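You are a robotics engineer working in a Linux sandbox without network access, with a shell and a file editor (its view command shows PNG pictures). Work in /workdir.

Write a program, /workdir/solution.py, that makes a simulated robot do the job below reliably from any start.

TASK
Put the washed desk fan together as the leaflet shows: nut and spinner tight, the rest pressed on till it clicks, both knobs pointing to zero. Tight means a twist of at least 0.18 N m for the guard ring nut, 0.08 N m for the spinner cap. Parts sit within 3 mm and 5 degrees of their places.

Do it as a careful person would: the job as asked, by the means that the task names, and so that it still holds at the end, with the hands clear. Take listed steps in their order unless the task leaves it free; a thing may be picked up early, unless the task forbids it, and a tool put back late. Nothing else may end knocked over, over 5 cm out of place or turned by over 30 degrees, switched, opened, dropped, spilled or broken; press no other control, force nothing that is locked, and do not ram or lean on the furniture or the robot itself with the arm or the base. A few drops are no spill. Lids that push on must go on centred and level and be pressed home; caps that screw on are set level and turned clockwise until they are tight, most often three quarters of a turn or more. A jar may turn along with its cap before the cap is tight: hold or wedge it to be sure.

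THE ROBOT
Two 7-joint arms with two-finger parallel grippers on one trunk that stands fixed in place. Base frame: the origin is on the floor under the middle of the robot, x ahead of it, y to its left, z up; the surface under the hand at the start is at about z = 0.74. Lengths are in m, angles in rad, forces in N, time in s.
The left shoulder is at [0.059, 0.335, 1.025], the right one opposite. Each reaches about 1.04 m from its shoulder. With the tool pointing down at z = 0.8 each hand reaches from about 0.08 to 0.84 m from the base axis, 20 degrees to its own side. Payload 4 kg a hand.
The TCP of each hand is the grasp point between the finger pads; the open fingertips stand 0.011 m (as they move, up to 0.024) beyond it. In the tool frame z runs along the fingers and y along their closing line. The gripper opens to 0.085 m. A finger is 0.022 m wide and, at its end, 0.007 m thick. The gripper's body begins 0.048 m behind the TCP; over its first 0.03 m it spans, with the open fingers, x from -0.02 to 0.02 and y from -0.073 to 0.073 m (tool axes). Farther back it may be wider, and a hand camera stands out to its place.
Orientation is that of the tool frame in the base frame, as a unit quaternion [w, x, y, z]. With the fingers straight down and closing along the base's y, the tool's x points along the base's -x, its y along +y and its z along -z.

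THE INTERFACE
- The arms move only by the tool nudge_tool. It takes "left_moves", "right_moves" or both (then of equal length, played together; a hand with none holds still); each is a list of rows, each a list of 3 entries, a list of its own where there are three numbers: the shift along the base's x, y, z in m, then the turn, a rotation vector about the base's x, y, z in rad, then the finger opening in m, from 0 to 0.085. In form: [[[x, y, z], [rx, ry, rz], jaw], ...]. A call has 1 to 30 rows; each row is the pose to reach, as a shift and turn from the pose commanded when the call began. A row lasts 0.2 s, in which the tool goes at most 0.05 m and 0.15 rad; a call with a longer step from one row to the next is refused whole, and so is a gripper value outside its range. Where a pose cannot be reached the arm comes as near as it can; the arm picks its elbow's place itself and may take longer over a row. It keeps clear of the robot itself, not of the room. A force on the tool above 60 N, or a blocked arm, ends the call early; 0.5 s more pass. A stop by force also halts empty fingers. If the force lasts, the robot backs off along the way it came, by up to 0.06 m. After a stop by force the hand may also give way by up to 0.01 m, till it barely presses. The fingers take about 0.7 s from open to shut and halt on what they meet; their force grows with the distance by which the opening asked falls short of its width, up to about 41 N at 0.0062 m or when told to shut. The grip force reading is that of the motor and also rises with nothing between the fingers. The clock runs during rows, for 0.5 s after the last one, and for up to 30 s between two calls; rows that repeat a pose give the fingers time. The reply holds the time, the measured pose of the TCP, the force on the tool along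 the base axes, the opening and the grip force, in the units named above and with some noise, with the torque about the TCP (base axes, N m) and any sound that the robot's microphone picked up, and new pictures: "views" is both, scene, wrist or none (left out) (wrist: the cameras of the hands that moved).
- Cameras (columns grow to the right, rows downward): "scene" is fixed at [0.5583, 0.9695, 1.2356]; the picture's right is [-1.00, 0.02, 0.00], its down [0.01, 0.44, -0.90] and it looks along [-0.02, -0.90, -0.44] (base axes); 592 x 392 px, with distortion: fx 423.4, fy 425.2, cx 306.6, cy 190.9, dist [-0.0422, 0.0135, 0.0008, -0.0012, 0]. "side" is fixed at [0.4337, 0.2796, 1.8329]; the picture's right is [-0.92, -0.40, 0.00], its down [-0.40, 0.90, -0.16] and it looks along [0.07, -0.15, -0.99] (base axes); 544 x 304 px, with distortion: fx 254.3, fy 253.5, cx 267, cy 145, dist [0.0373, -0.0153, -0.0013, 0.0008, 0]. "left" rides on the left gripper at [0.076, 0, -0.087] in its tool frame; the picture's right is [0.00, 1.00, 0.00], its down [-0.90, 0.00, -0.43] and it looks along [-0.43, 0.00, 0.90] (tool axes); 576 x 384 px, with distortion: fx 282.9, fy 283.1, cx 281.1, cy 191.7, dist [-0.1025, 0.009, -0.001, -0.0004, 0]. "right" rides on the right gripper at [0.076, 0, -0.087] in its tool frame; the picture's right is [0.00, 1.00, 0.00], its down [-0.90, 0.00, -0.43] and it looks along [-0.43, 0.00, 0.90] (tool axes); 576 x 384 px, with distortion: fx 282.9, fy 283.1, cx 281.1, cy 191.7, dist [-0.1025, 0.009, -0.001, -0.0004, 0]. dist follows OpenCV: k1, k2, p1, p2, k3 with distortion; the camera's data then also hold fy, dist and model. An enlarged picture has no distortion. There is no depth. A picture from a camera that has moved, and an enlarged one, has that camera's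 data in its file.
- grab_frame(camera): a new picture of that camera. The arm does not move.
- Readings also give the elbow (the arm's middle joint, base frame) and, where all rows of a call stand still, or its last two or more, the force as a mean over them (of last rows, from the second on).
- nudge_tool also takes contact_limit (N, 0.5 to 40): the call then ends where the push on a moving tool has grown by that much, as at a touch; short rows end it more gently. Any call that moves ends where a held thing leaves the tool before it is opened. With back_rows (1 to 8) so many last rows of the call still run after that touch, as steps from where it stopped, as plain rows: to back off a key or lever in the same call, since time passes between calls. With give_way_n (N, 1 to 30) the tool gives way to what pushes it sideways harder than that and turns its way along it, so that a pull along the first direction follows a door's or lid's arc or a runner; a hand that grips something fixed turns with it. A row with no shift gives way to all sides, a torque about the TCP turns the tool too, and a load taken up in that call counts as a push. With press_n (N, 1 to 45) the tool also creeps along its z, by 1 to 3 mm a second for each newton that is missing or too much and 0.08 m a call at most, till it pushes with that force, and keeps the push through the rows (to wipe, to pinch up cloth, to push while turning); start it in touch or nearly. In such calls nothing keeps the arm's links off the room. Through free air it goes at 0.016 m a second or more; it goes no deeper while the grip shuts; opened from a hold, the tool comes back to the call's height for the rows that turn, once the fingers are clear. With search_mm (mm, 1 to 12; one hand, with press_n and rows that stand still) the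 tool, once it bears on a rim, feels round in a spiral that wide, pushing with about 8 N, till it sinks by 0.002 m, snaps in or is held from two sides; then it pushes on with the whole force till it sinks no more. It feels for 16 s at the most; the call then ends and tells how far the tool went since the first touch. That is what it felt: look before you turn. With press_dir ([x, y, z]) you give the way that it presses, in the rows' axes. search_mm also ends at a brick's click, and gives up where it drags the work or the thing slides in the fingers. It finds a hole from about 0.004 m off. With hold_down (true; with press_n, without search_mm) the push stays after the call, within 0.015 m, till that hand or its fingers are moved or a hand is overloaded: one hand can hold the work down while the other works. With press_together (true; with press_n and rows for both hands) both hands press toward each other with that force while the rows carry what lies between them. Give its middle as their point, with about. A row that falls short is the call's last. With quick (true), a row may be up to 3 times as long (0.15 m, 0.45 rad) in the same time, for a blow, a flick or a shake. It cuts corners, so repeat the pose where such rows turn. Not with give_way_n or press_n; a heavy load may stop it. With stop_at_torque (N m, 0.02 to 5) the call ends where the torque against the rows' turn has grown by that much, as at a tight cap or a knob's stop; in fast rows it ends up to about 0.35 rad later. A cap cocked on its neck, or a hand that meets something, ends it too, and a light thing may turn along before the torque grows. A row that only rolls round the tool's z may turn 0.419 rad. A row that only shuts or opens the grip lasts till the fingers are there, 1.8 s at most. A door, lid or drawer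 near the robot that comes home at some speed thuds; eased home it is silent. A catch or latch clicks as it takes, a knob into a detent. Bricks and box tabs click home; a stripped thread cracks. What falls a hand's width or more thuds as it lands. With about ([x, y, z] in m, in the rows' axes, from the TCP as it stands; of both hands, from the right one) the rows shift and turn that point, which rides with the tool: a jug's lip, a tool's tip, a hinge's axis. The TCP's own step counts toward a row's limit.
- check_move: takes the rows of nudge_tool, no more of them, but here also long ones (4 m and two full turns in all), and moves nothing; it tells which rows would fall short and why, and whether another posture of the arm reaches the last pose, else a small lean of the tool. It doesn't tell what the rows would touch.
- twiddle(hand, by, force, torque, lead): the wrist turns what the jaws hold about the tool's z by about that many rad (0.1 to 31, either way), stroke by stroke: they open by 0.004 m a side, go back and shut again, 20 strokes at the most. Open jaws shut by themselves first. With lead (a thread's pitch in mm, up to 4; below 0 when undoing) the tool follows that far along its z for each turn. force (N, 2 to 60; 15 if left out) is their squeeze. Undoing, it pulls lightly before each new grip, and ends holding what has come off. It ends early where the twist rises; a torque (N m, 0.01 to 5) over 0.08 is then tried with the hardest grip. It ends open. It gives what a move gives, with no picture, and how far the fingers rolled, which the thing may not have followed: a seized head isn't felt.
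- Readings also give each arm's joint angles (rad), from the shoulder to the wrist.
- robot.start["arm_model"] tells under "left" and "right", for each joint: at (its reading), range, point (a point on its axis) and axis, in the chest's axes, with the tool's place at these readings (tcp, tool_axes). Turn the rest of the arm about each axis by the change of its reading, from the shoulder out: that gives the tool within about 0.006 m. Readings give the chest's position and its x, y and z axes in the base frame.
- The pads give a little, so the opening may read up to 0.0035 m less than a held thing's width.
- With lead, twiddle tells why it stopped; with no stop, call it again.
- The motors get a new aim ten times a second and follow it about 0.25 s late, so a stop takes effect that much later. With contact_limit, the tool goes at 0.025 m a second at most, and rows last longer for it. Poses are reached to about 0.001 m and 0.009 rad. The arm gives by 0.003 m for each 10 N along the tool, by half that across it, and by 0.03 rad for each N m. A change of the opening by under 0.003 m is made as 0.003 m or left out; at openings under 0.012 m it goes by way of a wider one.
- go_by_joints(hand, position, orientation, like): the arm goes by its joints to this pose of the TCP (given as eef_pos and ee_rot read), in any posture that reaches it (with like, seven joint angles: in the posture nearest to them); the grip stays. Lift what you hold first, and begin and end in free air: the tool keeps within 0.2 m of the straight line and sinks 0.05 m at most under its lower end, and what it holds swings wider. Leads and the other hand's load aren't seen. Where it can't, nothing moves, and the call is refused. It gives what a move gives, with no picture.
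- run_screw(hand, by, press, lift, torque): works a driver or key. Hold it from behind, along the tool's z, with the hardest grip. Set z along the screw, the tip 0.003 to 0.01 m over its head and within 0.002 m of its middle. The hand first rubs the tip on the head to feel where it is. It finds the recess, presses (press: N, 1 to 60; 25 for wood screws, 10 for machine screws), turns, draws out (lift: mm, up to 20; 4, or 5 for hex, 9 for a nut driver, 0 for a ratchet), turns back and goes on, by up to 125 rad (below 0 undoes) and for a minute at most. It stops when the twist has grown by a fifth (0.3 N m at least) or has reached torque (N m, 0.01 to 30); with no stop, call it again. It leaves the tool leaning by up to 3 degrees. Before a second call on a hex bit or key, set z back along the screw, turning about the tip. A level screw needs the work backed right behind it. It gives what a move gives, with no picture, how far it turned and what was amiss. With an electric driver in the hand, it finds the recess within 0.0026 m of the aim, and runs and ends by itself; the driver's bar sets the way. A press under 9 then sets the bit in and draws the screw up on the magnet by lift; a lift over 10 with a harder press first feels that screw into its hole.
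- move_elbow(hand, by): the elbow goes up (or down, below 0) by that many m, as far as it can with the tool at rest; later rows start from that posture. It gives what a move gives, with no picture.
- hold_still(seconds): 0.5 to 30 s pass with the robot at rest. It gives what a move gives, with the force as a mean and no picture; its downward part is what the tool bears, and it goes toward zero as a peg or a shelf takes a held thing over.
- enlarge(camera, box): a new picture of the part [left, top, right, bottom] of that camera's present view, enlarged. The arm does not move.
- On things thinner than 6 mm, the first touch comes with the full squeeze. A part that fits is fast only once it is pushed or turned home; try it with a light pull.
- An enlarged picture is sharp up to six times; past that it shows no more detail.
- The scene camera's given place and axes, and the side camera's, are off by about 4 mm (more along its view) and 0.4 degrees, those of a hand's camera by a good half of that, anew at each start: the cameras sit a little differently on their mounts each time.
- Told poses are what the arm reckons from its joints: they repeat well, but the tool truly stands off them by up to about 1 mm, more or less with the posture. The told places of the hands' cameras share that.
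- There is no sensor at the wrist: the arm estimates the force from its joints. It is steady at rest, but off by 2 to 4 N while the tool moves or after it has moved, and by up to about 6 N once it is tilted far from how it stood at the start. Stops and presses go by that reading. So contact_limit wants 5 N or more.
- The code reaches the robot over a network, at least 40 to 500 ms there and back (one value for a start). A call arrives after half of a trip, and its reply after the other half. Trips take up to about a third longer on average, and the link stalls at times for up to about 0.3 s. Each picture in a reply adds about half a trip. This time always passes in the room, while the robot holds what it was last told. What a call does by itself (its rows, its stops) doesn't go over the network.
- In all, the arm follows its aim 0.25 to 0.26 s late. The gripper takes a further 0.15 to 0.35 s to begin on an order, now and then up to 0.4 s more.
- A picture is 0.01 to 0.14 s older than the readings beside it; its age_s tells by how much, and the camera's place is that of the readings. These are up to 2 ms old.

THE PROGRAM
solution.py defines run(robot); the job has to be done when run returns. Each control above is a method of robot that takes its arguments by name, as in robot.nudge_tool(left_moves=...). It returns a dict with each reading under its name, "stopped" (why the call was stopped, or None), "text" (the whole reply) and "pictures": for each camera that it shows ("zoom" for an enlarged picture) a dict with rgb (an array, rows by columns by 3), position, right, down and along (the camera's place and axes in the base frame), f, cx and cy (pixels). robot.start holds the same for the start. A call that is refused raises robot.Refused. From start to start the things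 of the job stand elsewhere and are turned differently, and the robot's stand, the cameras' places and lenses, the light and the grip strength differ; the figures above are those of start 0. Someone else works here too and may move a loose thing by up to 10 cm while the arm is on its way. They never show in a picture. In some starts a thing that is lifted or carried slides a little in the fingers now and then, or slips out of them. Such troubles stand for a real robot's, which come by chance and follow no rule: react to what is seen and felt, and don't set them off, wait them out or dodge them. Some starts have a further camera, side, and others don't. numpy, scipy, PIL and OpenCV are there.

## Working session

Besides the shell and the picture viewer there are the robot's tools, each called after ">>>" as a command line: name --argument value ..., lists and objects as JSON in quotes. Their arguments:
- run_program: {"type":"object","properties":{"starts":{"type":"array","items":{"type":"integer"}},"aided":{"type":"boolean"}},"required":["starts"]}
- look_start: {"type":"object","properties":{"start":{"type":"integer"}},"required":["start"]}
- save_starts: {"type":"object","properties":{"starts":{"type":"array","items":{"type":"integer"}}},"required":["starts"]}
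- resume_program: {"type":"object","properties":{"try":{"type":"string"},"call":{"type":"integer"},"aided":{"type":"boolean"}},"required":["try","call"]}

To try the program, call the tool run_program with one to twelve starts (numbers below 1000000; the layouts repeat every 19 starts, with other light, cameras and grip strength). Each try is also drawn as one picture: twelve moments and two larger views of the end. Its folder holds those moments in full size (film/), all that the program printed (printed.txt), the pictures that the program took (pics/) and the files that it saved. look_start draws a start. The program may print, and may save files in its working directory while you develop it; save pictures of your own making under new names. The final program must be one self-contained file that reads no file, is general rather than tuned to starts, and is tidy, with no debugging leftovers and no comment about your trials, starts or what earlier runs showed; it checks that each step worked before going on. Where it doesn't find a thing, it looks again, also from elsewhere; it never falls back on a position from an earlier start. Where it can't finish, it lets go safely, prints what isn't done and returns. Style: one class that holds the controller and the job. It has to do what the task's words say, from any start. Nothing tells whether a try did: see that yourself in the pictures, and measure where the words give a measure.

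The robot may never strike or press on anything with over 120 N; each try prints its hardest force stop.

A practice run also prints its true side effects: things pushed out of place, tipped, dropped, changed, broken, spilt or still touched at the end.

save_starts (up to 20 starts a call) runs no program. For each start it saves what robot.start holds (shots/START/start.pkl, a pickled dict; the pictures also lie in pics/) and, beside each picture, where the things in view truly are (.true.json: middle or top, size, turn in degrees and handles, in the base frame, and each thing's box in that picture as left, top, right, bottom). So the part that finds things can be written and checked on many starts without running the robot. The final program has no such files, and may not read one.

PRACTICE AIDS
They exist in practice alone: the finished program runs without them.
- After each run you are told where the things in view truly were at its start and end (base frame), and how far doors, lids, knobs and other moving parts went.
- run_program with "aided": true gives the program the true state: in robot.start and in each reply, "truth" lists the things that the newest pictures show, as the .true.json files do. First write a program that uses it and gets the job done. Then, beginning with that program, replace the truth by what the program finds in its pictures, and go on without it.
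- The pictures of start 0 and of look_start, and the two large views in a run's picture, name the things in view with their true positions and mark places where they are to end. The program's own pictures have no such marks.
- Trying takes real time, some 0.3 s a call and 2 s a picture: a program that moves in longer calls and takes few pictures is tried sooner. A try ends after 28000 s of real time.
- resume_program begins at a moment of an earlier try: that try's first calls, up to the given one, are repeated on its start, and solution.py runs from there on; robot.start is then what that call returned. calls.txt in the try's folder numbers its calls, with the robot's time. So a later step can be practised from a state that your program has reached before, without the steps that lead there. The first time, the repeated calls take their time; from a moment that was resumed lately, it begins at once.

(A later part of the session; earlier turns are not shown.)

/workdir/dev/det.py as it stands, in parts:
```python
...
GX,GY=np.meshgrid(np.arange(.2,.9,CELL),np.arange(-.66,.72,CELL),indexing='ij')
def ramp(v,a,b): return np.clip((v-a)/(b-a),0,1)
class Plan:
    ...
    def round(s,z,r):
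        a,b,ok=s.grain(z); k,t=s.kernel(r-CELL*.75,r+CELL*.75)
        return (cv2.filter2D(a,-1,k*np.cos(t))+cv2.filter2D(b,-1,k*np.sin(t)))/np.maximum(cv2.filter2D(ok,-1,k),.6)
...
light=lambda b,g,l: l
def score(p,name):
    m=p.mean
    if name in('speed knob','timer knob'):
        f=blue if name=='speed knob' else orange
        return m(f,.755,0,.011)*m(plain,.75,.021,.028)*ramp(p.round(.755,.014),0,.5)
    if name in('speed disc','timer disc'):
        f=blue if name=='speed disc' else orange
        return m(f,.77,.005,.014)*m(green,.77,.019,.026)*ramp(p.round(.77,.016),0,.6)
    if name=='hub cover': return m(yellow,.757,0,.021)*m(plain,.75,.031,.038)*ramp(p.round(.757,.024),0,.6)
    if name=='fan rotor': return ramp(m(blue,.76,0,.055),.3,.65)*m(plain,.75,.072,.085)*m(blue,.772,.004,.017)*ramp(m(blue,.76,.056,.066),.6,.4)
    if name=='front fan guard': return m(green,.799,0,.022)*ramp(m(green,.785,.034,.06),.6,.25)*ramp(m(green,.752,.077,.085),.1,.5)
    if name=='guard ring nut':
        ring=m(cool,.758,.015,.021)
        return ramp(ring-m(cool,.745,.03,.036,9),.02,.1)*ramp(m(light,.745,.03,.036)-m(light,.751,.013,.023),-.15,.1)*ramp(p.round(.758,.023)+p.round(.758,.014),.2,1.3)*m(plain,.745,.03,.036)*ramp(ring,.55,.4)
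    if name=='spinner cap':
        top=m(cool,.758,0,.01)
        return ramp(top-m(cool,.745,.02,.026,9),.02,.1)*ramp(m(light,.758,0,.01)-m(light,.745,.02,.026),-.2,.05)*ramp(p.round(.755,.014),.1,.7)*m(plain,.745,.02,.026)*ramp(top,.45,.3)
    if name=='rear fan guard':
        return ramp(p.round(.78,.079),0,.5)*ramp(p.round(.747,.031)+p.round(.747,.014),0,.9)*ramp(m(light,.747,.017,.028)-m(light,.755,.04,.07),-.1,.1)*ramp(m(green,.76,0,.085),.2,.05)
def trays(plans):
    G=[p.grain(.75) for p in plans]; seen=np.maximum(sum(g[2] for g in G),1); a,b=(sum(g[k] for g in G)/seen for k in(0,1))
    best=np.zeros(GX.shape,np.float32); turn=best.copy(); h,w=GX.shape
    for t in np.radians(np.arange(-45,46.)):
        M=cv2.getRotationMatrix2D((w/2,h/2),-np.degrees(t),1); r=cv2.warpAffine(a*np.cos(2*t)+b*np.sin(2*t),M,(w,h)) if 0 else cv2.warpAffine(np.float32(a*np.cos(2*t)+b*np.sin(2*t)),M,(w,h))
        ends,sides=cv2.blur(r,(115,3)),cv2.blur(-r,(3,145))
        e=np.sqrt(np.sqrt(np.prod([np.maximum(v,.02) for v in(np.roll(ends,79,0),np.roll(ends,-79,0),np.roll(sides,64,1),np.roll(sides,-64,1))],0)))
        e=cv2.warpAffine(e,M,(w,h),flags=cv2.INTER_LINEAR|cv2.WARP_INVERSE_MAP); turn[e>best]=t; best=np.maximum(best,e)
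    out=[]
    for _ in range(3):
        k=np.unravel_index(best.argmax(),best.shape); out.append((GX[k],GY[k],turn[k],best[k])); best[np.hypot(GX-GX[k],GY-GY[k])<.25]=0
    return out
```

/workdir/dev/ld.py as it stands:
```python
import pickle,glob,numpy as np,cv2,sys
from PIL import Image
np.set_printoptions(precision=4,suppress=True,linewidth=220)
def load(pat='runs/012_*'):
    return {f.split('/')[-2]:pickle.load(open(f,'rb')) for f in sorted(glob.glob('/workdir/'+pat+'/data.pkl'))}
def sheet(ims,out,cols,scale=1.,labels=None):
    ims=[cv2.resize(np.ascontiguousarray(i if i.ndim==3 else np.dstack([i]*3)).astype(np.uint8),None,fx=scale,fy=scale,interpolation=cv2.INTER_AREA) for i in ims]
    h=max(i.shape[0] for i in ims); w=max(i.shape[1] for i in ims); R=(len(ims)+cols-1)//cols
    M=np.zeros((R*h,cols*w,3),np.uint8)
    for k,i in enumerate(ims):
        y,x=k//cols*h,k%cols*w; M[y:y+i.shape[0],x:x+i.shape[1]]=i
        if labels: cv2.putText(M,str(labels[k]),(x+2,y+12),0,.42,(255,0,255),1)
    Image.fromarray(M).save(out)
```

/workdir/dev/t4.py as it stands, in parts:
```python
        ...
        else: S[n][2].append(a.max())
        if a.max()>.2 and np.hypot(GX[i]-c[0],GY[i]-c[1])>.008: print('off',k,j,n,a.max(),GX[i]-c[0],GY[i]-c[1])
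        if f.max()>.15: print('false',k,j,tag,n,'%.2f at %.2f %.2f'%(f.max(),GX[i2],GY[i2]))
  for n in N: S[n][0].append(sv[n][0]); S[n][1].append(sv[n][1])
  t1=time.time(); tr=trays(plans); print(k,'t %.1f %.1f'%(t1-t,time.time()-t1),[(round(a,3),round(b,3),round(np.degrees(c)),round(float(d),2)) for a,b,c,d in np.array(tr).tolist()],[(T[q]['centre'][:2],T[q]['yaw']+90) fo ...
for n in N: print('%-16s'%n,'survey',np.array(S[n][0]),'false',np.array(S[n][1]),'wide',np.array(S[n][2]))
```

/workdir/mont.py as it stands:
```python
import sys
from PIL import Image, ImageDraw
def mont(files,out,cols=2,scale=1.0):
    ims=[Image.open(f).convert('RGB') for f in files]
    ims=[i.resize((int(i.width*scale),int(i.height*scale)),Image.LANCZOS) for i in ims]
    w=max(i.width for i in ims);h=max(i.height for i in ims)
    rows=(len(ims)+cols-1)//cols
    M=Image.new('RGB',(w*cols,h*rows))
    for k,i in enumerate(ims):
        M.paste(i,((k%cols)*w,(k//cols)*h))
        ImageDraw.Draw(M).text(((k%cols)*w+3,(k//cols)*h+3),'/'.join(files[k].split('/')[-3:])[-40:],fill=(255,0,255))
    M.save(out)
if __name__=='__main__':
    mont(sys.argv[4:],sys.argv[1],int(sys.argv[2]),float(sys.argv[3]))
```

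```bash
cd /workdir && python3 - <<'EOF'
s=open('dev/det.py').read()
a=s.index('def score'); b=s.index('def trays')
s=s[:a]+'''vivid=lambda b,g,l: np.maximum(np.maximum(ramp(b,.4,.55),ramp(b,-.3,-.45)),ramp(g,.08,.16))
def score(p,name):
    m=p.mean; o=lambda z,r: ramp(p.round(z,r),0,.9)
    if name in('speed knob','timer knob'):
        f=blue if name=='speed knob' else orange
        return m(f,.755,0,.011)*ramp(m(f,.755,.021,.028,1),.2,.05)*ramp(m(green,.755,.019,.026),.7,.3)*o(.755,.014)
    if name in('speed disc','timer disc'):
        f=blue if name=='speed disc' else orange
        return m(f,.77,.005,.014)*m(green,.77,.019,.026)*o(.77,.016)
    if name=='hub cover': return m(yellow,.757,0,.021)*(1-m(yellow,.757,.031,.038))*o(.757,.024)
    if name=='fan rotor': return ramp(m(blue,.76,.02,.055),.3,.6)*(1-m(blue,.755,.072,.085))*(o(.772,.019)+o(.772,.003)+o(.758,.064))/2.2
    if name=='front fan guard': return m(green,.799,0,.022)*ramp(m(green,.785,.034,.06),.6,.25)*(o(.799,.024)+o(.752,.084))/1.8
    if name=='guard ring nut':
        return ramp(m(cool,.758,.015,.021)-m(cool,.745,.03,.036,9),0,.08)*ramp(m(light,.745,.03,.036)-m(light,.751,.013,.023),-.2,.05)*np.sqrt(o(.758,.023)*o(.758,.014))*ramp(m(vivid,.752,0,.024),.3,.1)
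    if name=='spinner cap':
        return ramp(m(cool,.758,0,.01)-m(cool,.745,.02,.026,9),.02,.1)*ramp(m(light,.758,0,.01)-m(light,.745,.02,.026),-.2,.05)*o(.755,.014)*ramp(m(vivid,.752,0,.024),.25,.05)*m(plain,.745,.02,.026)
    if name=='rear fan guard':
        return np.sqrt(o(.78,.079)*(o(.747,.031)+o(.747,.014))/2)*ramp(m(light,.747,.017,.028)-m(light,.755,.04,.07),-.1,.1)*ramp(m(vivid,.76,0,.08),.2,.05)
'''+s[b:]
open('dev/det.py','w').write(s)
s=open('dev/t4.py').read()
s=s.replace("if a.max()>.2 and np.hypot(GX[i]-c[0],GY[i]-c[1])>.008","if a.max()>.3 and np.hypot(GX[i]-c[0],GY[i]-c[1])>.012").replace("if f.max()>.15","if f.max()>.42").replace("  t1=time.time(); tr=","  if 0: t1=time.time(); tr=")
open('dev/t4.py','w').write(s)
EOF
time python3 dev/t4.py | tail -40
```

```text
false 012_start19 1 survey spinner cap 0.43 at 0.65 -0.23
false 012_start19 3 survey guard ring nut 0.49 at 0.51 0.30
false 012_start19 3 survey spinner cap 0.56 at 0.51 0.30
false 012_start21 1 survey spinner cap 0.47 at 0.75 0.32
false 012_start21 3 survey spinner cap 0.45 at 0.54 0.30
false 012_start21 3 survey front fan guard 0.51 at 0.75 0.04
off 012_start22 1 fan rotor 0.3263869 -0.0029999999999997806 0.028000000000000358
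false 012_start22 1 survey spinner cap 0.43 at 0.50 -0.16
false 012_start25 0 survey guard ring nut 0.48 at 0.40 0.52
false 012_start25 0 survey spinner cap 0.48 at 0.45 0.61
false 012_start25 1 survey speed knob 0.68 at 0.76 0.35
false 012_start25 1 survey guard ring nut 0.43 at 0.75 0.35
false 012_start25 3 survey spinner cap 0.62 at 0.67 0.30
false 012_start25 30 wide spinner cap spinner cap 0.45 at 0.81 0.02
false 012_start25 33 wide front fan guard front fan guard 0.45 at 0.57 0.10
false 012_start28 1 survey spinner cap 0.46 at 0.61 -0.23
false 012_start28 2 survey timer knob 0.90 at 0.46 -0.13
off 012_start28 3 fan rotor 0.52967674 -0.00799999999999984 0.0270000000000003
false 012_start30 2 survey spinner cap 0.44 at 0.81 -0.21
false 012_start30 3 survey speed knob 0.43 at 0.87 -0.07
speed knob       survey [0.96 0.98 1.   0.76 1.   0.9 ] false [0.31 0.3  0.17 0.68 0.31 0.43] wide [0.97 0.95 0.98 0.97 0.96 0.91]
timer knob       survey [0.94 1.   0.99 0.88 0.96 0.97] false [0.12 0.1  0.05 0.3  0.9  0.13] wide [0.9  0.93 0.73 0.83 0.57 0.67]
hub cover        survey [1.   1.   1.   0.98 0.99 0.98] false [0.1  0.06 0.03 0.21 0.25 0.26] wide [0.96 0.93 0.97 0.87 0.96 0.97]
guard ring nut   survey [1.   1.   1.   0.97 1.   1.  ] false [0.49 0.27 0.33 0.48 0.39 0.4 ] wide [0.99 0.97 0.99 0.78 0.97 1.  ]
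rear fan guard   survey [0.92 0.96 0.97 0.92 0.95 0.93] false [0.27 0.25 0.2  0.3  0.29 0.24] wide [0.94 0.96 0.96 0.94 0.96 0.96]
fan rotor        survey [1.04 1.13 1.08 1.15 0.99 1.05] false [0.28 0.32 0.35 0.27 0.27 0.29] wide [1.02 0.94 1.04 1.01 1.02 0.98]
spinner cap      survey [0.89 0.95 0.97 1.   0.93 0.86] false [0.56 0.47 0.43 0.62 0.46 0.44] wide [0.93 0.94 0.89 0.94 0.9  0.87]
front fan guard  survey [1.1  1.11 1.09 1.11 1.11 1.11] false [0.37 0.51 0.3  0.22 0.19 0.33] wide [1.03 1.11 1.   1.1  1.11 1.1 ]
speed disc       survey [1. 1. 1. 1. 1. 1.] false [0.1  0.04 0.04 0.18 0.1  0.21] wide []
timer disc       survey [0.99 1.   0.98 1.   0.99 0.99] false [0.07 0.08 0.08 0.09 0.03 0.04] wide []
real	0m39.134s
user	0m39.011s
sys	0m1.125s
```

```bash
cd /workdir && grep -E "TRUE|heard|probe" runs/009_start8/printed.txt | cut -c1-210 | tail -32; grep -hE "STOP|left the" runs/0*/printed.txt | cut -c1-20,120-420 | head -8
```

```text
   TRUE desk fan base {'centre': [0.541, 0.033, 0.835], 'yaw': -97.0, 'tilt': 0, 'foot_top_z': [0.74, 0.93]}
   TRUE fan rotor {'centre': [0.57, 0.03, 0.906], 'yaw': -158.0, 'tilt': 0, 'foot_top_z': [0.892, 0.92]}
   TRUE front fan guard {'centre': [0.59, -0.266, 0.96], 'yaw': -93.0, 'tilt': 0, 'foot_top_z': [0.932, 0.988]}
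 probe t 602.5 p [0.5601 0.0172 0.9759] F [0.7, 1.7, -1.6] T [-0.04, 0.26, -0.01] gap 0.0479 g 37.3 q7 0.836 stop None []
 probe t 603.9 p [0.5606 0.0172 0.9751] F [0.9, 1.3, 1.4] T [-0.15, -0.04, -0.01] gap 0.0479 g 38.0 q7 0.833 stop None []
 probe t 605.3 p [0.5608 0.0182 0.9749] F [0.7, 2.4, 3.2] T [-0.16, -0.06, 0.01] gap 0.0479 g 38.0 q7 0.833 stop None []
 probe t 606.7 p [0.5606 0.0182 0.9749] F [0.0, 1.8, 5.7] T [-0.16, -0.04, 0.0] gap 0.0479 g 37.8 q7 0.833 stop None []
 probe t 608.1 p [0.5605 0.0183 0.9748] F [-0.5, 1.4, 8.4] T [-0.19, 0.0, -0.01] gap 0.0479 g 37.9 q7 0.833 stop None []
 probe t 609.5 p [0.5599 0.0193 0.9742] F [-1.0, 1.9, 10.9] T [-0.02, 0.05, -0.11] gap 0.0479 g 37.9 q7 0.831 stop None []
   *** heard: snap
 probe t 610.9 p [0.5602 0.0222 0.9711] F [3.5, 7.4, 9.0] T [-0.01, 0.38, -0.01] gap 0.0479 g 37.8 q7 0.834 stop None ['heard: snap']
 probe t 612.3 p [0.5598 0.0222 0.9711] F [2.8, 6.9, 11.6] T [0.02, 0.35, 0.02] gap 0.0479 g 37.6 q7 0.834 stop None []
 probe t 613.7 p [0.56   0.022  0.9711] F [1.3, 5.3, 14.6] T [0.04, 0.42, 0.04] gap 0.0479 g 37.6 q7 0.834 stop None []
 probe t 615.1 p [0.5601 0.0219 0.9711] F [0.6, 4.9, 17.2] T [0.03, 0.48, 0.04] gap 0.0479 g 37.3 q7 0.836 stop None []
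 probe t 616.5 p [0.5601 0.0219 0.9711] F [0.0, 4.5, 19.9] T [0.02, 0.5, 0.07] gap 0.0479 g 37.5 q7 0.836 stop None []
 probe t 617.9 p [0.56   0.0219 0.971 ] F [-0.5, 4.1, 22.4] T [0.03, 0.49, 0.07] gap 0.0479 g 37.7 q7 0.836 stop None []
   TRUE front fan guard {'centre': [0.56, 0.022, 0.931], 'yaw': -93.0, 'tilt': 4, 'foot_top_z': [0.898, 0.964]}
   TRUE front fan guard {'centre': [0.559, 0.023, 0.931], 'yaw': -93.0, 'tilt': 4, 'foot_top_z': [0.897, 0.965]}
   TRUE front fan guard {'centre': [0.559, 0.024, 0.931], 'yaw': -93.0, 'tilt': 4, 'foot_top_z': [0.897, 0.965]}
 probe t 659.5 p [0.5598 0.0183 0.996 ] F [0.6, 1.2, 1.7] T [-0.22, -0.08, 0.19] gap 0.0479 g 38.3 q7 0.836 stop None []
 probe t 660.9 p [0.5598 0.0183 0.994 ] F [0.3, 1.2, 0.4] T [-0.17, -0.08, 0.16] gap 0.0479 g 37.9 q7 0.834 stop None []
 probe t 662.3 p [0.56   0.0182 0.9917] F [0.2, 1.6, 1.2] T [-0.18, -0.08, 0.06] gap 0.0479 g 37.6 q7 0.834 stop None []
 probe t 663.7 p [0.56   0.0181 0.9908] F [0.4, 1.0, 3.9] T [-0.07, -0.06, 0.1] gap 0.0479 g 37.2 q7 0.834 stop None []
 probe t 665.1 p [0.5601 0.018  0.9908] F [0.2, 1.5, 6.1] T [-0.13, -0.08, 0.09] gap 0.0479 g 38.3 q7 0.834 stop None []
 probe t 666.5 p [0.5605 0.018  0.9901] F [0.1, 1.8, 7.8] T [-0.09, -0.08, 0.15] gap 0.0479 g 38.2 q7 0.833 stop None []
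 probe t 667.9 p [0.5606 0.0181 0.9896] F [0.2, 1.9, 9.1] T [-0.07, -0.23, 0.19] gap 0.0479 g 37.9 q7 0.831 stop None []
 probe t 669.3 p [0.5607 0.018  0.9896] F [-0.2, 2.0, 12.8] T [-0.01, -0.14, 0.18] gap 0.0479 g 37.9 q7 0.831 stop None []
   TRUE hub cover {'centre': [0.561, 0.018, 0.968], 'yaw': 87.0, 'tilt': 4, 'foot_top_z': [0.957, 0.979]}
   *** heard: snap
press 20 t 678.5 p [0.5604 0.0176 0.9941] F [0.8, 2.5, 19.7] T [-0.14, 0.3, -0.04] gap 0.0 g 28.1 q7 0.838 stop None ['heard: snap']
   TRUE hub cover {'centre': [0.559, 0.025, 0.961], 'yaw': 89.0, 'tilt': 4, 'foot_top_z': [0.95, 0.971]}
   TRUE front fan guard {'centre': [0.559, 0.024, 0.931], 'yaw': -93.0, 'tilt': 4, 'foot_top_z': [0.897, 0.965]}
STOP t 32.6 p [0.583in row 7 (left hand): the force on the tool changed by as much as was asked; the commanded pose now lies on the row's line, as far along as the tool got ["stopped in row 7 (left hand): the force on the tool changed by as much as was asked; the commanded pose now lies on the row's line, as far along a
STOP t 114.4 p [0.56ow 3 (left hand): the held thing left the tool; the commanded pose is now the measured one ['stopped in row 3 (left hand): the held thing left the tool; the commanded pose is now the measured one']
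STOP t 624.2 p [0.56row 2 (right hand): the force on the tool changed by as much as was asked; the commanded pose now lies on the row's line, as far along as the tool got ["stopped in row 2 (right hand): the force on the tool changed by as much as was asked; the commanded pose now lies on the row's line, as far along as
STOP t 675.0 p [0.56 row 1 (left hand): the force on the tool changed by as much as was asked; the commanded pose now lies on the row's line, as far along as the tool got ["stopped in row 1 (left hand): the force on the tool changed by as much as was asked; the commanded pose now lies on the row's line, as far along as 
```

```bash
cd /workdir && grep -vE "probe" runs/009_start8/printed.txt | cut -c1-230 | tail -26; sed -n '/^def run/,$p' runs/009_start8/solution.py | tail -32
```

```text
 t 624.2 p [0.5612 0.0161 0.9838] F [2.0, 0.7, -0.2] T [-0.12, 0.31, 0.09] gap 0.0 g 30.7 q7 0.841 stop stopped in row 2 (right hand): the force on the tool changed by as much as was asked; the commanded pose now lies on the row's
press 10 t 626.0 p [0.5614 0.0162 0.9836] F [-0.2, -1.9, 11.0] T [-0.34, 0.35, 0.06] gap 0.0 g 28.2 q7 0.838 stop None []
press 20 t 627.8 p [0.5617 0.0161 0.9836] F [-1.0, -2.3, 20.5] T [-0.46, 0.4, 0.19] gap 0.0 g 28.0 q7 0.834 stop None []
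press 25 t 629.6 p [0.5614 0.0163 0.9835] F [-0.8, -3.6, 25.8] T [-0.55, 0.48, 0.16] gap 0.0 g 28.2 q7 0.833 stop None []
press 30 t 631.5 p [0.5617 0.0163 0.9835] F [-1.3, -4.3, 29.3] T [-0.55, 0.47, 0.14] gap 0.0 g 27.8 q7 0.833 stop None []
press 35 t 633.3 p [0.5615 0.0165 0.9835] F [-1.2, -3.8, 34.5] T [-0.56, 0.55, 0.16] gap 0.0 g 28.2 q7 0.831 stop None []
press 40 t 635.1 p [0.5622 0.0162 0.9834] F [-2.1, -5.2, 39.7] T [-0.74, 0.51, 0.04] gap 0.0 g 27.8 q7 0.827 stop None []
press 45 t 636.9 p [0.5622 0.0162 0.9834] F [-2.0, -5.4, 44.8] T [-0.78, 0.52, 0.07] gap 0.0 g 28.0 q7 0.824 stop None []
SHORT 0.0354 t 637.7 p [0.5595 0.0177 0.9846] F [2.4, -0.3, -0.5] T [0.1, 0.45, 0.1] gap 0.0 g 30.5 q7 0.859 stop None []
   TRUE front fan guard {'centre': [0.559, 0.024, 0.931], 'yaw': -93.0, 'tilt': 4, 'foot_top_z': [0.897, 0.965]}
gripped t 650.9 p [0.4132 0.231  0.7745] F [0.0, 1.0, 1.4] T [-0.07, 0.03, -0.02] gap 0.0479 g 37.9 q7 0.906 stop None []
lifted t 653.5 p [0.4135 0.2307 0.9998] F [0.9, 0.2, 0.1] T [0.3, -0.05, -0.04] gap 0.0479 g 37.8 q7 1.171 stop None []
hub_side {'position': array([0.3353, 0.9176, 1.2077]), 'right': array([-0.96  , -0.2801,  0.    ]), 'down': array([-0.1132,  0.3882, -0.9146]), 'along': array([ 0.2562, -0.878 , -0.4043]), 'f': 2705.8, 'cx': -143.2, 'cy': 452.6, '
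hub_hover {'position': array([ 0.559 , -0.0582,  1.0977]), 'right': array([-1.    ,  0.0004, -0.0027]), 'down': array([-0.0008,  0.9032,  0.4292]), 'along': array([ 0.0026,  0.4292, -0.9032]), 'f': 539.6, 'cx': 288.9, 'cy': 134.7,
bottom at ring top 0.995638695308908
   TRUE hub cover {'centre': [0.561, 0.018, 0.968], 'yaw': 87.0, 'tilt': 4, 'foot_top_z': [0.957, 0.979]}
released t 671.2 p [0.5607 0.0181 0.9895] F [0.0, 0.5, 1.2] T [0.04, -0.04, 0.11] gap 0.0604 g 0.0 q7 0.831 stop None []
STOP t 675.0 p [0.5603 0.0186 0.9959] F [0.7, 0.6, 1.3] T [-0.01, -0.13, -0.01] gap 0.0 g 30.9 q7 0.843 stop stopped in row 1 (left hand): the force on the tool changed by as much as was asked; the commanded pose now lies on the r
 t 675.0 p [0.5603 0.0186 0.9959] F [0.7, 0.6, 1.3] T [-0.01, -0.13, -0.01] gap 0.0 g 30.9 q7 0.843 stop stopped in row 1 (left hand): the force on the tool changed by as much as was asked; the commanded pose now lies on the row's
press 10 t 676.8 p [0.5602 0.0173 0.9948] F [-0.8, 1.4, 9.4] T [-0.14, 0.01, -0.01] gap 0.0 g 27.9 q7 0.84 stop None []
   *** heard: snap
press 20 t 678.5 p [0.5604 0.0176 0.9941] F [0.8, 2.5, 19.7] T [-0.14, 0.3, -0.04] gap 0.0 g 28.1 q7 0.838 stop None ['heard: snap']
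SHORT 0.0140 t 679.3 p [0.5581 0.0179 1.0061] F [0.9, 1.2, -0.1] T [0.07, 0.06, 0.14] gap 0.0 g 30.4 q7 0.846 stop None []
   TRUE hub cover {'centre': [0.559, 0.025, 0.961], 'yaw': 89.0, 'tilt': 4, 'foot_top_z': [0.95, 0.971]}
   TRUE front fan guard {'centre': [0.559, 0.024, 0.931], 'yaw': -93.0, 'tilt': 4, 'foot_top_z': [0.897, 0.965]}
end_side {'position': array([0.3353, 0.9176, 1.2077]), 'right': array([-0.96  , -0.2801,  0.    ]), 'down': array([-0.1132,  0.3882, -0.9146]), 'along': array([ 0.2562, -0.878 , -0.4043]), 'f': 2713.1, 'cx': 194.6, 'cy': 514.2, 'a
    z=x.pick(h,c[:2],.747,yaw,.028,.045); x.zoomat(h,x.p(h)-[0,0,.02],.05,'spin_held')
    z0=z+.93-.744; print('bottom at shaft top',z0); M=x.local([0,.03])
    x.move(h,[*M,1.0],yaw); x.zoomat(h,[*M,.95],.08,'spin_hover'); x.fine(h,[*M,z0+.003],yaw)
    x.probe(h,10,.0015,6); x.refresh(n)
    for k in range(12):
        r=x.note(robot.twiddle(hand=h,by=6.0,force=15,torque=.14,lead=1.0)); x.brief(h,'twiddle'); x.refresh(n,'desk fan base','fan rotor')
        if r['fingers rolled']<5.9: break
    x.zoomat('scene',[*M,.91],.08,'spin_side',pic=sc)
    x.move(h,[*M,1.0],x.yaw[h])
    n='front fan guard'; c,a,_=x.truth(n)
    yaw=wrapyaw(h,c,-np.pi/2)
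    z=x.pick(h,c[:2],.7905,yaw,.048,.062); x.grab(h,'front_held'); x.refresh(n)
    x.move(h,[*c[:2],1.02],yaw); M=x.local([0,.03])
    x.move(h,[*M,1.02],yaw); z0=z+.906-.744; print('bottom at rim top',z0); x.grab(h,'front_hover')
    x.fine(h,[*M,z0+.004],yaw); x.zoomat('scene',[*M,.92],.13,'front_side',pic=sc)
    x.probe(h,14,.002,20); x.refresh(n)
    x.release(h,.06); x.refresh(n); x.zoomat('scene',[*M,.92],.13,'front_side2',pic=sc)
    x.move(h,[*M,1.0],yaw,jaw=0); x.move(h,[*M,.95],yaw,contact_limit=6); x.brief(h)
    for f in (10,20,25,30,35,40,45):
        r=x.still(h,6,press_n=f); x.brief(h,'press %d'%f)
        if 'heard' in r['text']: break
    x.move(h,[*M,1.02],yaw); x.refresh(n); x.move(h,[.45,-.3,1.05],yaw)
    h='left'; n='hub cover'; c,a,_=x.truth(n); yaw=wrapyaw(h,c,np.pi/2)
    z=x.pick(h,c[:2],.753,yaw,.048,.062); x.zoomat('scene',x.p(h)-[0,0,.02],.08,'hub_side',pic=sc); M=x.local([0,.03])
    x.move(h,[*c[:2],1.01],yaw); x.move(h,[*M,1.01],yaw); x.zoomat(h,[*M,.97],.1,'hub_hover')
    z0=z+x.T['front fan guard']['foot_top_z'][1]-.744; print('bottom at ring top',z0)
    x.fine(h,[*M,z0+.003],yaw); x.probe(h,14,.002,12); x.refresh(n)
    x.release(h,.06); x.move(h,[*M,1.01],yaw,jaw=0); x.move(h,[*M,.95],yaw,contact_limit=6); x.brief(h)
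    for f in (10,20,25,30,35,40,45):
        r=x.still(h,6,press_n=f); x.brief(h,'press %d'%f)
        if 'heard' in r['text']: break
    x.move(h,[*M,1.02],yaw); x.refresh(n,'front fan guard'); x.move(h,[.45,.3,1.05],yaw); x.zoomat('scene',[*M,.92],.13,'end_side',pic=sc)
```

```bash
cd /workdir/runs && python3 ../mont.py /tmp/m2.png 2 1.2 009_start8/{front_side,front_side2,end_side,front_hover}.png
```

```text
(no output)
```

View /tmp/m2.png

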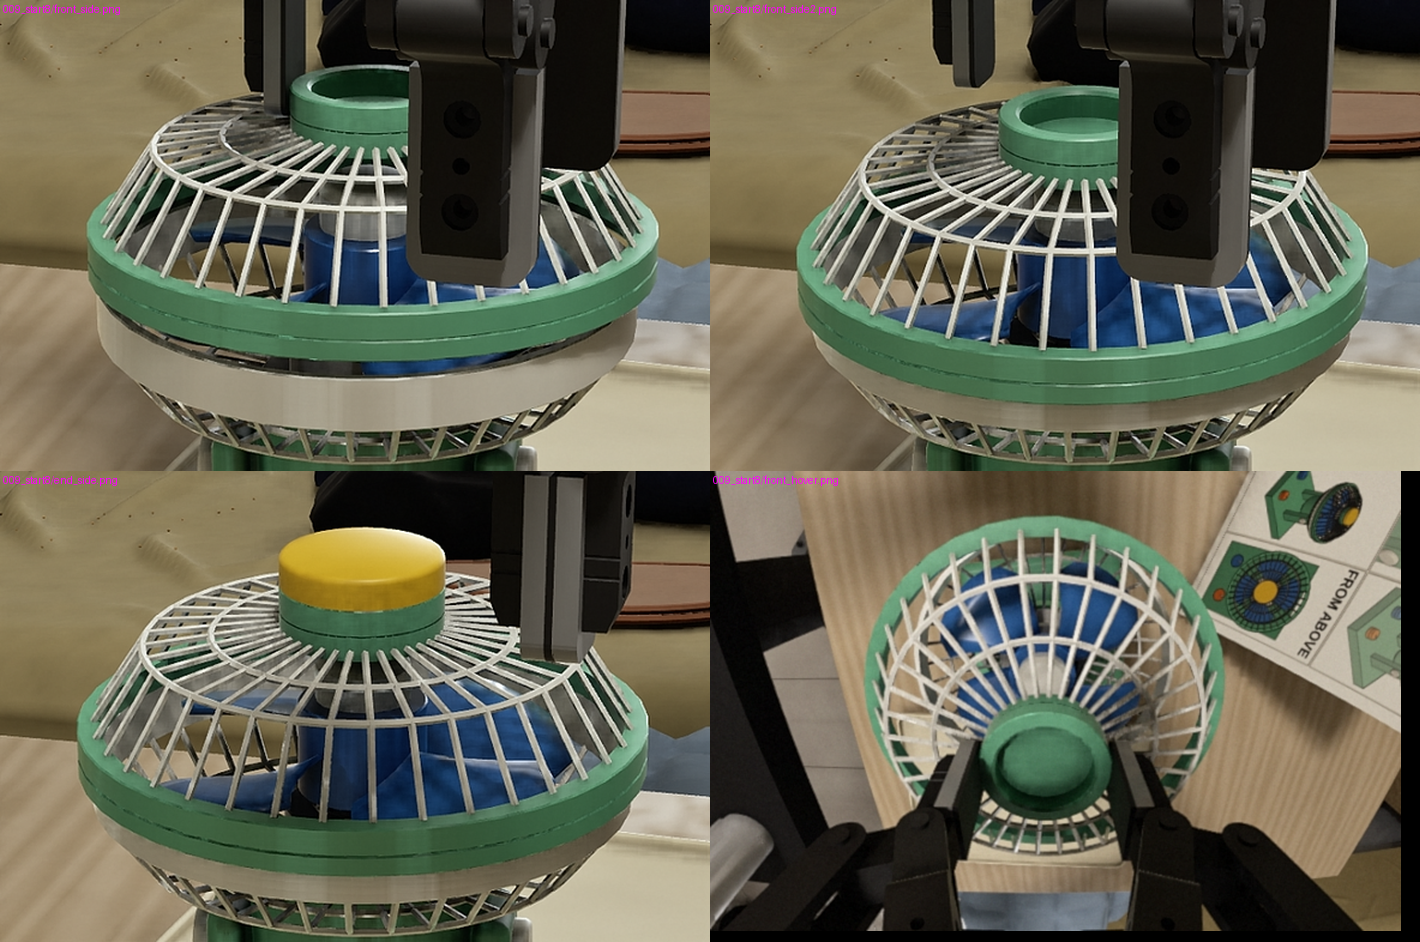

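```bash
cd /workdir && ls . dev runs && cat dev/collect.py
```

```text
.:
base.py
dev
exp1.py
mont.py
pics
runs
shots
show.py
solution.py
start0
truth.py
vis0.py

dev:
bundle.pkl
col.py
collect.py
det.py
fit.py
ld.py
t1.py
t2.py
t3.py
t4.py

runs:
002_start0
003_start0
004_start4
005_start2
006_start8
007_start8
008_start8
009_start8
010_start8
011_start8
012_start19
012_start21
012_start22
012_start25
012_start28
012_start30
import pickle
import numpy as np
from scipy.spatial.transform import Rotation as Rot
SH = {'left': np.array([.06, .33, 1.025]), 'right': np.array([.06, -.33, 1.025])}
def wrap(a): return (a + np.pi) % (2 * np.pi) - np.pi
def spin(v): return Rot.from_rotvec(v).as_matrix()
def attitude(b, lean=0.): return spin([0, 0, b]) @ spin([0, -lean, 0]) @ np.diag([1., -1, -1])
class C:
    def __init__(s, robot):
        s.robot = robot; s.now = robot.start; s.jaw = {'left': .085, 'right': .085}; s.T = {}; s.rec = []; s.note(robot.start)
    def note(s, r):
        if 'left_eef_pos' in r: s.now = r
        tr = r.get('truth')
        if tr:
            for t in (tr['things'] if isinstance(tr, dict) else tr):
                k = t['name']
                if k == 'fan drying tray': k += 'L' if t['centre'][1] > .05 else 'R'
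                s.T[k] = t
        return r
    def tcp(s, h): return np.array(s.now[h + '_eef_pos'])
    def axes(s, h): return Rot.from_quat(np.roll(s.now[h + '_ee_rot'], -1)).as_matrix()
    def heading(s, h, p): return np.arctan2(p[1] - SH[h][1], p[0] - SH[h][0])
    def bearing(s, h):
        y = s.axes(h)[:, 1]; b = np.arctan2(y[0], -y[1])
        g = s.heading(h, s.tcp(h)) + s.now[h + '_joint angles'][6] * (-1 if h == 'left' else 1)
        return g + wrap(b - g)
    def glide(s, h, p, b, lean=0., jaw=None):
        p = np.array(p, float); p0 = s.tcp(h); R0 = s.axes(h); b0 = s.bearing(h)
        hd = s.heading(h, p); b1 = hd + wrap(b - hd)
        if jaw is not None: s.jaw[h] = jaw
        own = spin([0, 0, -b0]) @ R0; rv = Rot.from_matrix(attitude(0, lean) @ own.T).as_rotvec()
        n = int(max(1, np.ceil(np.linalg.norm(p - p0) / .045), np.ceil(np.hypot(np.linalg.norm(rv), b1 - b0) / .135)))
        f = list(np.arange(n + 1) / n) + [1, 1]
        P = [p0 + (p - p0) * k for k in f]; Rs = [spin([0, 0, b0 + (b1 - b0) * k]) @ spin(rv * k) @ own for k in f]
        for a in range(0, len(f) - 1, 22):
            rows = [[list(P[k] - P[a]), list(Rot.from_matrix(Rs[k] @ Rs[a].T).as_rotvec()), s.jaw[h]] for k in range(a + 1, min(len(f), a + 23))]
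            s.note(s.robot.nudge_tool(**{h + '_moves': rows}))
            if s.now['stopped']: print('STOP', s.now['stopped']); break
        print(h, np.round(p, 3), 'tw %.2f q7 %.2f' % (b1 - hd, s.now[h + '_joint angles'][6]), 'err', np.round((s.tcp(h) - p) * 1000, 1), np.round(Rot.from_matrix(s.axes(h) @ attitude(b, lean).T).as_rotvec() * 1000, 1), s.now[h + '_force'], s.now[h + '_elbow'])
    def grab(s, h, tag):
        pic = s.note(s.robot.grab_frame(camera=h))['pictures'][h]; s.rec.append((tag, h, pic, s.tcp(h), s.axes(h))); return pic
    def zoom(s, h, P, size, tag):
        R = s.axes(h); d = R.T @ (np.array(P) - s.tcp(h)) - [.0755, 0, -.087]
        z = d @ [-.4305, 0, .9026]; u = 281 + 283 * d[1] / z; v = 192 + 283 * (d @ [-.9026, 0, -.4305]) / z
        hh = min(190, max(32, size / z * 283 / 2)); w = hh * 1.5
        u = np.clip(u, w + 1, 575 - w); v = np.clip(v, hh + 1, 383 - hh)
        pic = s.note(s.robot.enlarge(camera=h, box=[int(u - w), int(v - hh), int(u + w), int(v + hh)]))['pictures']['zoom']
        s.rec.append((tag, h, pic, s.tcp(h), s.axes(h)))
    def within(s, h, p, lim=.72):
        p = np.array(p, float); d = p[:2] - SH[h][:2]; m = np.sqrt(lim ** 2 - (p[2] + .3095 - 1.025) ** 2)
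        if np.linalg.norm(d) > m: p[:2] = SH[h][:2] + d / np.linalg.norm(d) * m
        return p
def run(robot):
    c = C(robot); rng = np.random.default_rng(int(c.tcp('left')[0] * 1e4))
    for h, sg in (('right', -1), ('left', 1)): c.glide(h, [.42, sg * .45, 1.1], sg * np.pi / 2, .2)
    for h, sg, ys in (('left', 1, (.38, .12)), ('right', -1, (-.32, -.05))):
        for y in ys:
            c.glide(h, [.54, y, 1.1], sg * np.pi / 2, .2); c.grab(h, 'survey')
        c.glide(h, [.42, sg * .45, 1.1], sg * np.pi / 2)
    c.note(robot.grab_frame(camera='scene'))
    for h, sg, names in (('left', 1, ('speed knob', 'timer knob', 'rear fan guard', 'guard ring nut', 'hub cover')), ('right', -1, ('fan rotor', 'spinner cap', 'front fan guard'))):
        for k, n in enumerate(names):
            t = c.T[n]; top = np.array([*t['centre'][:2], t['foot_top_z'][1]]); size = t['size'][0]
            p = c.within(h, top + [0, 0, .19]); b = c.heading(h, p) + rng.uniform(-1.2, 1.2)
            c.glide(h, c.within(h, [*c.tcp(h)[:2], max(.96, c.tcp(h)[2])]), c.bearing(h))
            c.glide(h, p, b, jaw=.085); c.grab(h, 'wide ' + n); c.zoom(h, top, size + .03, 'high ' + n)
            if k == 0:
                for db, dz in ((-1.6, .15), (1.6, .15), (1.6, .07), (-1.6, .07)):
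                    q = c.within(h, top + [0, 0, dz]); c.glide(h, q, c.heading(h, q) + db); c.zoom(h, top, .05, 'calib ' + n)
            c.glide(h, c.within(h, top + [0, 0, .08]), b, jaw=min(.062, size + .018)); c.zoom(h, top, size * 1.2 + .02, 'low ' + n)
        c.glide(h, c.within(h, [*c.tcp(h)[:2], 1.0]), c.bearing(h)); c.glide(h, [.42, sg * .45, 1.1], sg * np.pi / 2)
    pickle.dump((c.rec, c.T), open('data.pkl', 'wb'))
```

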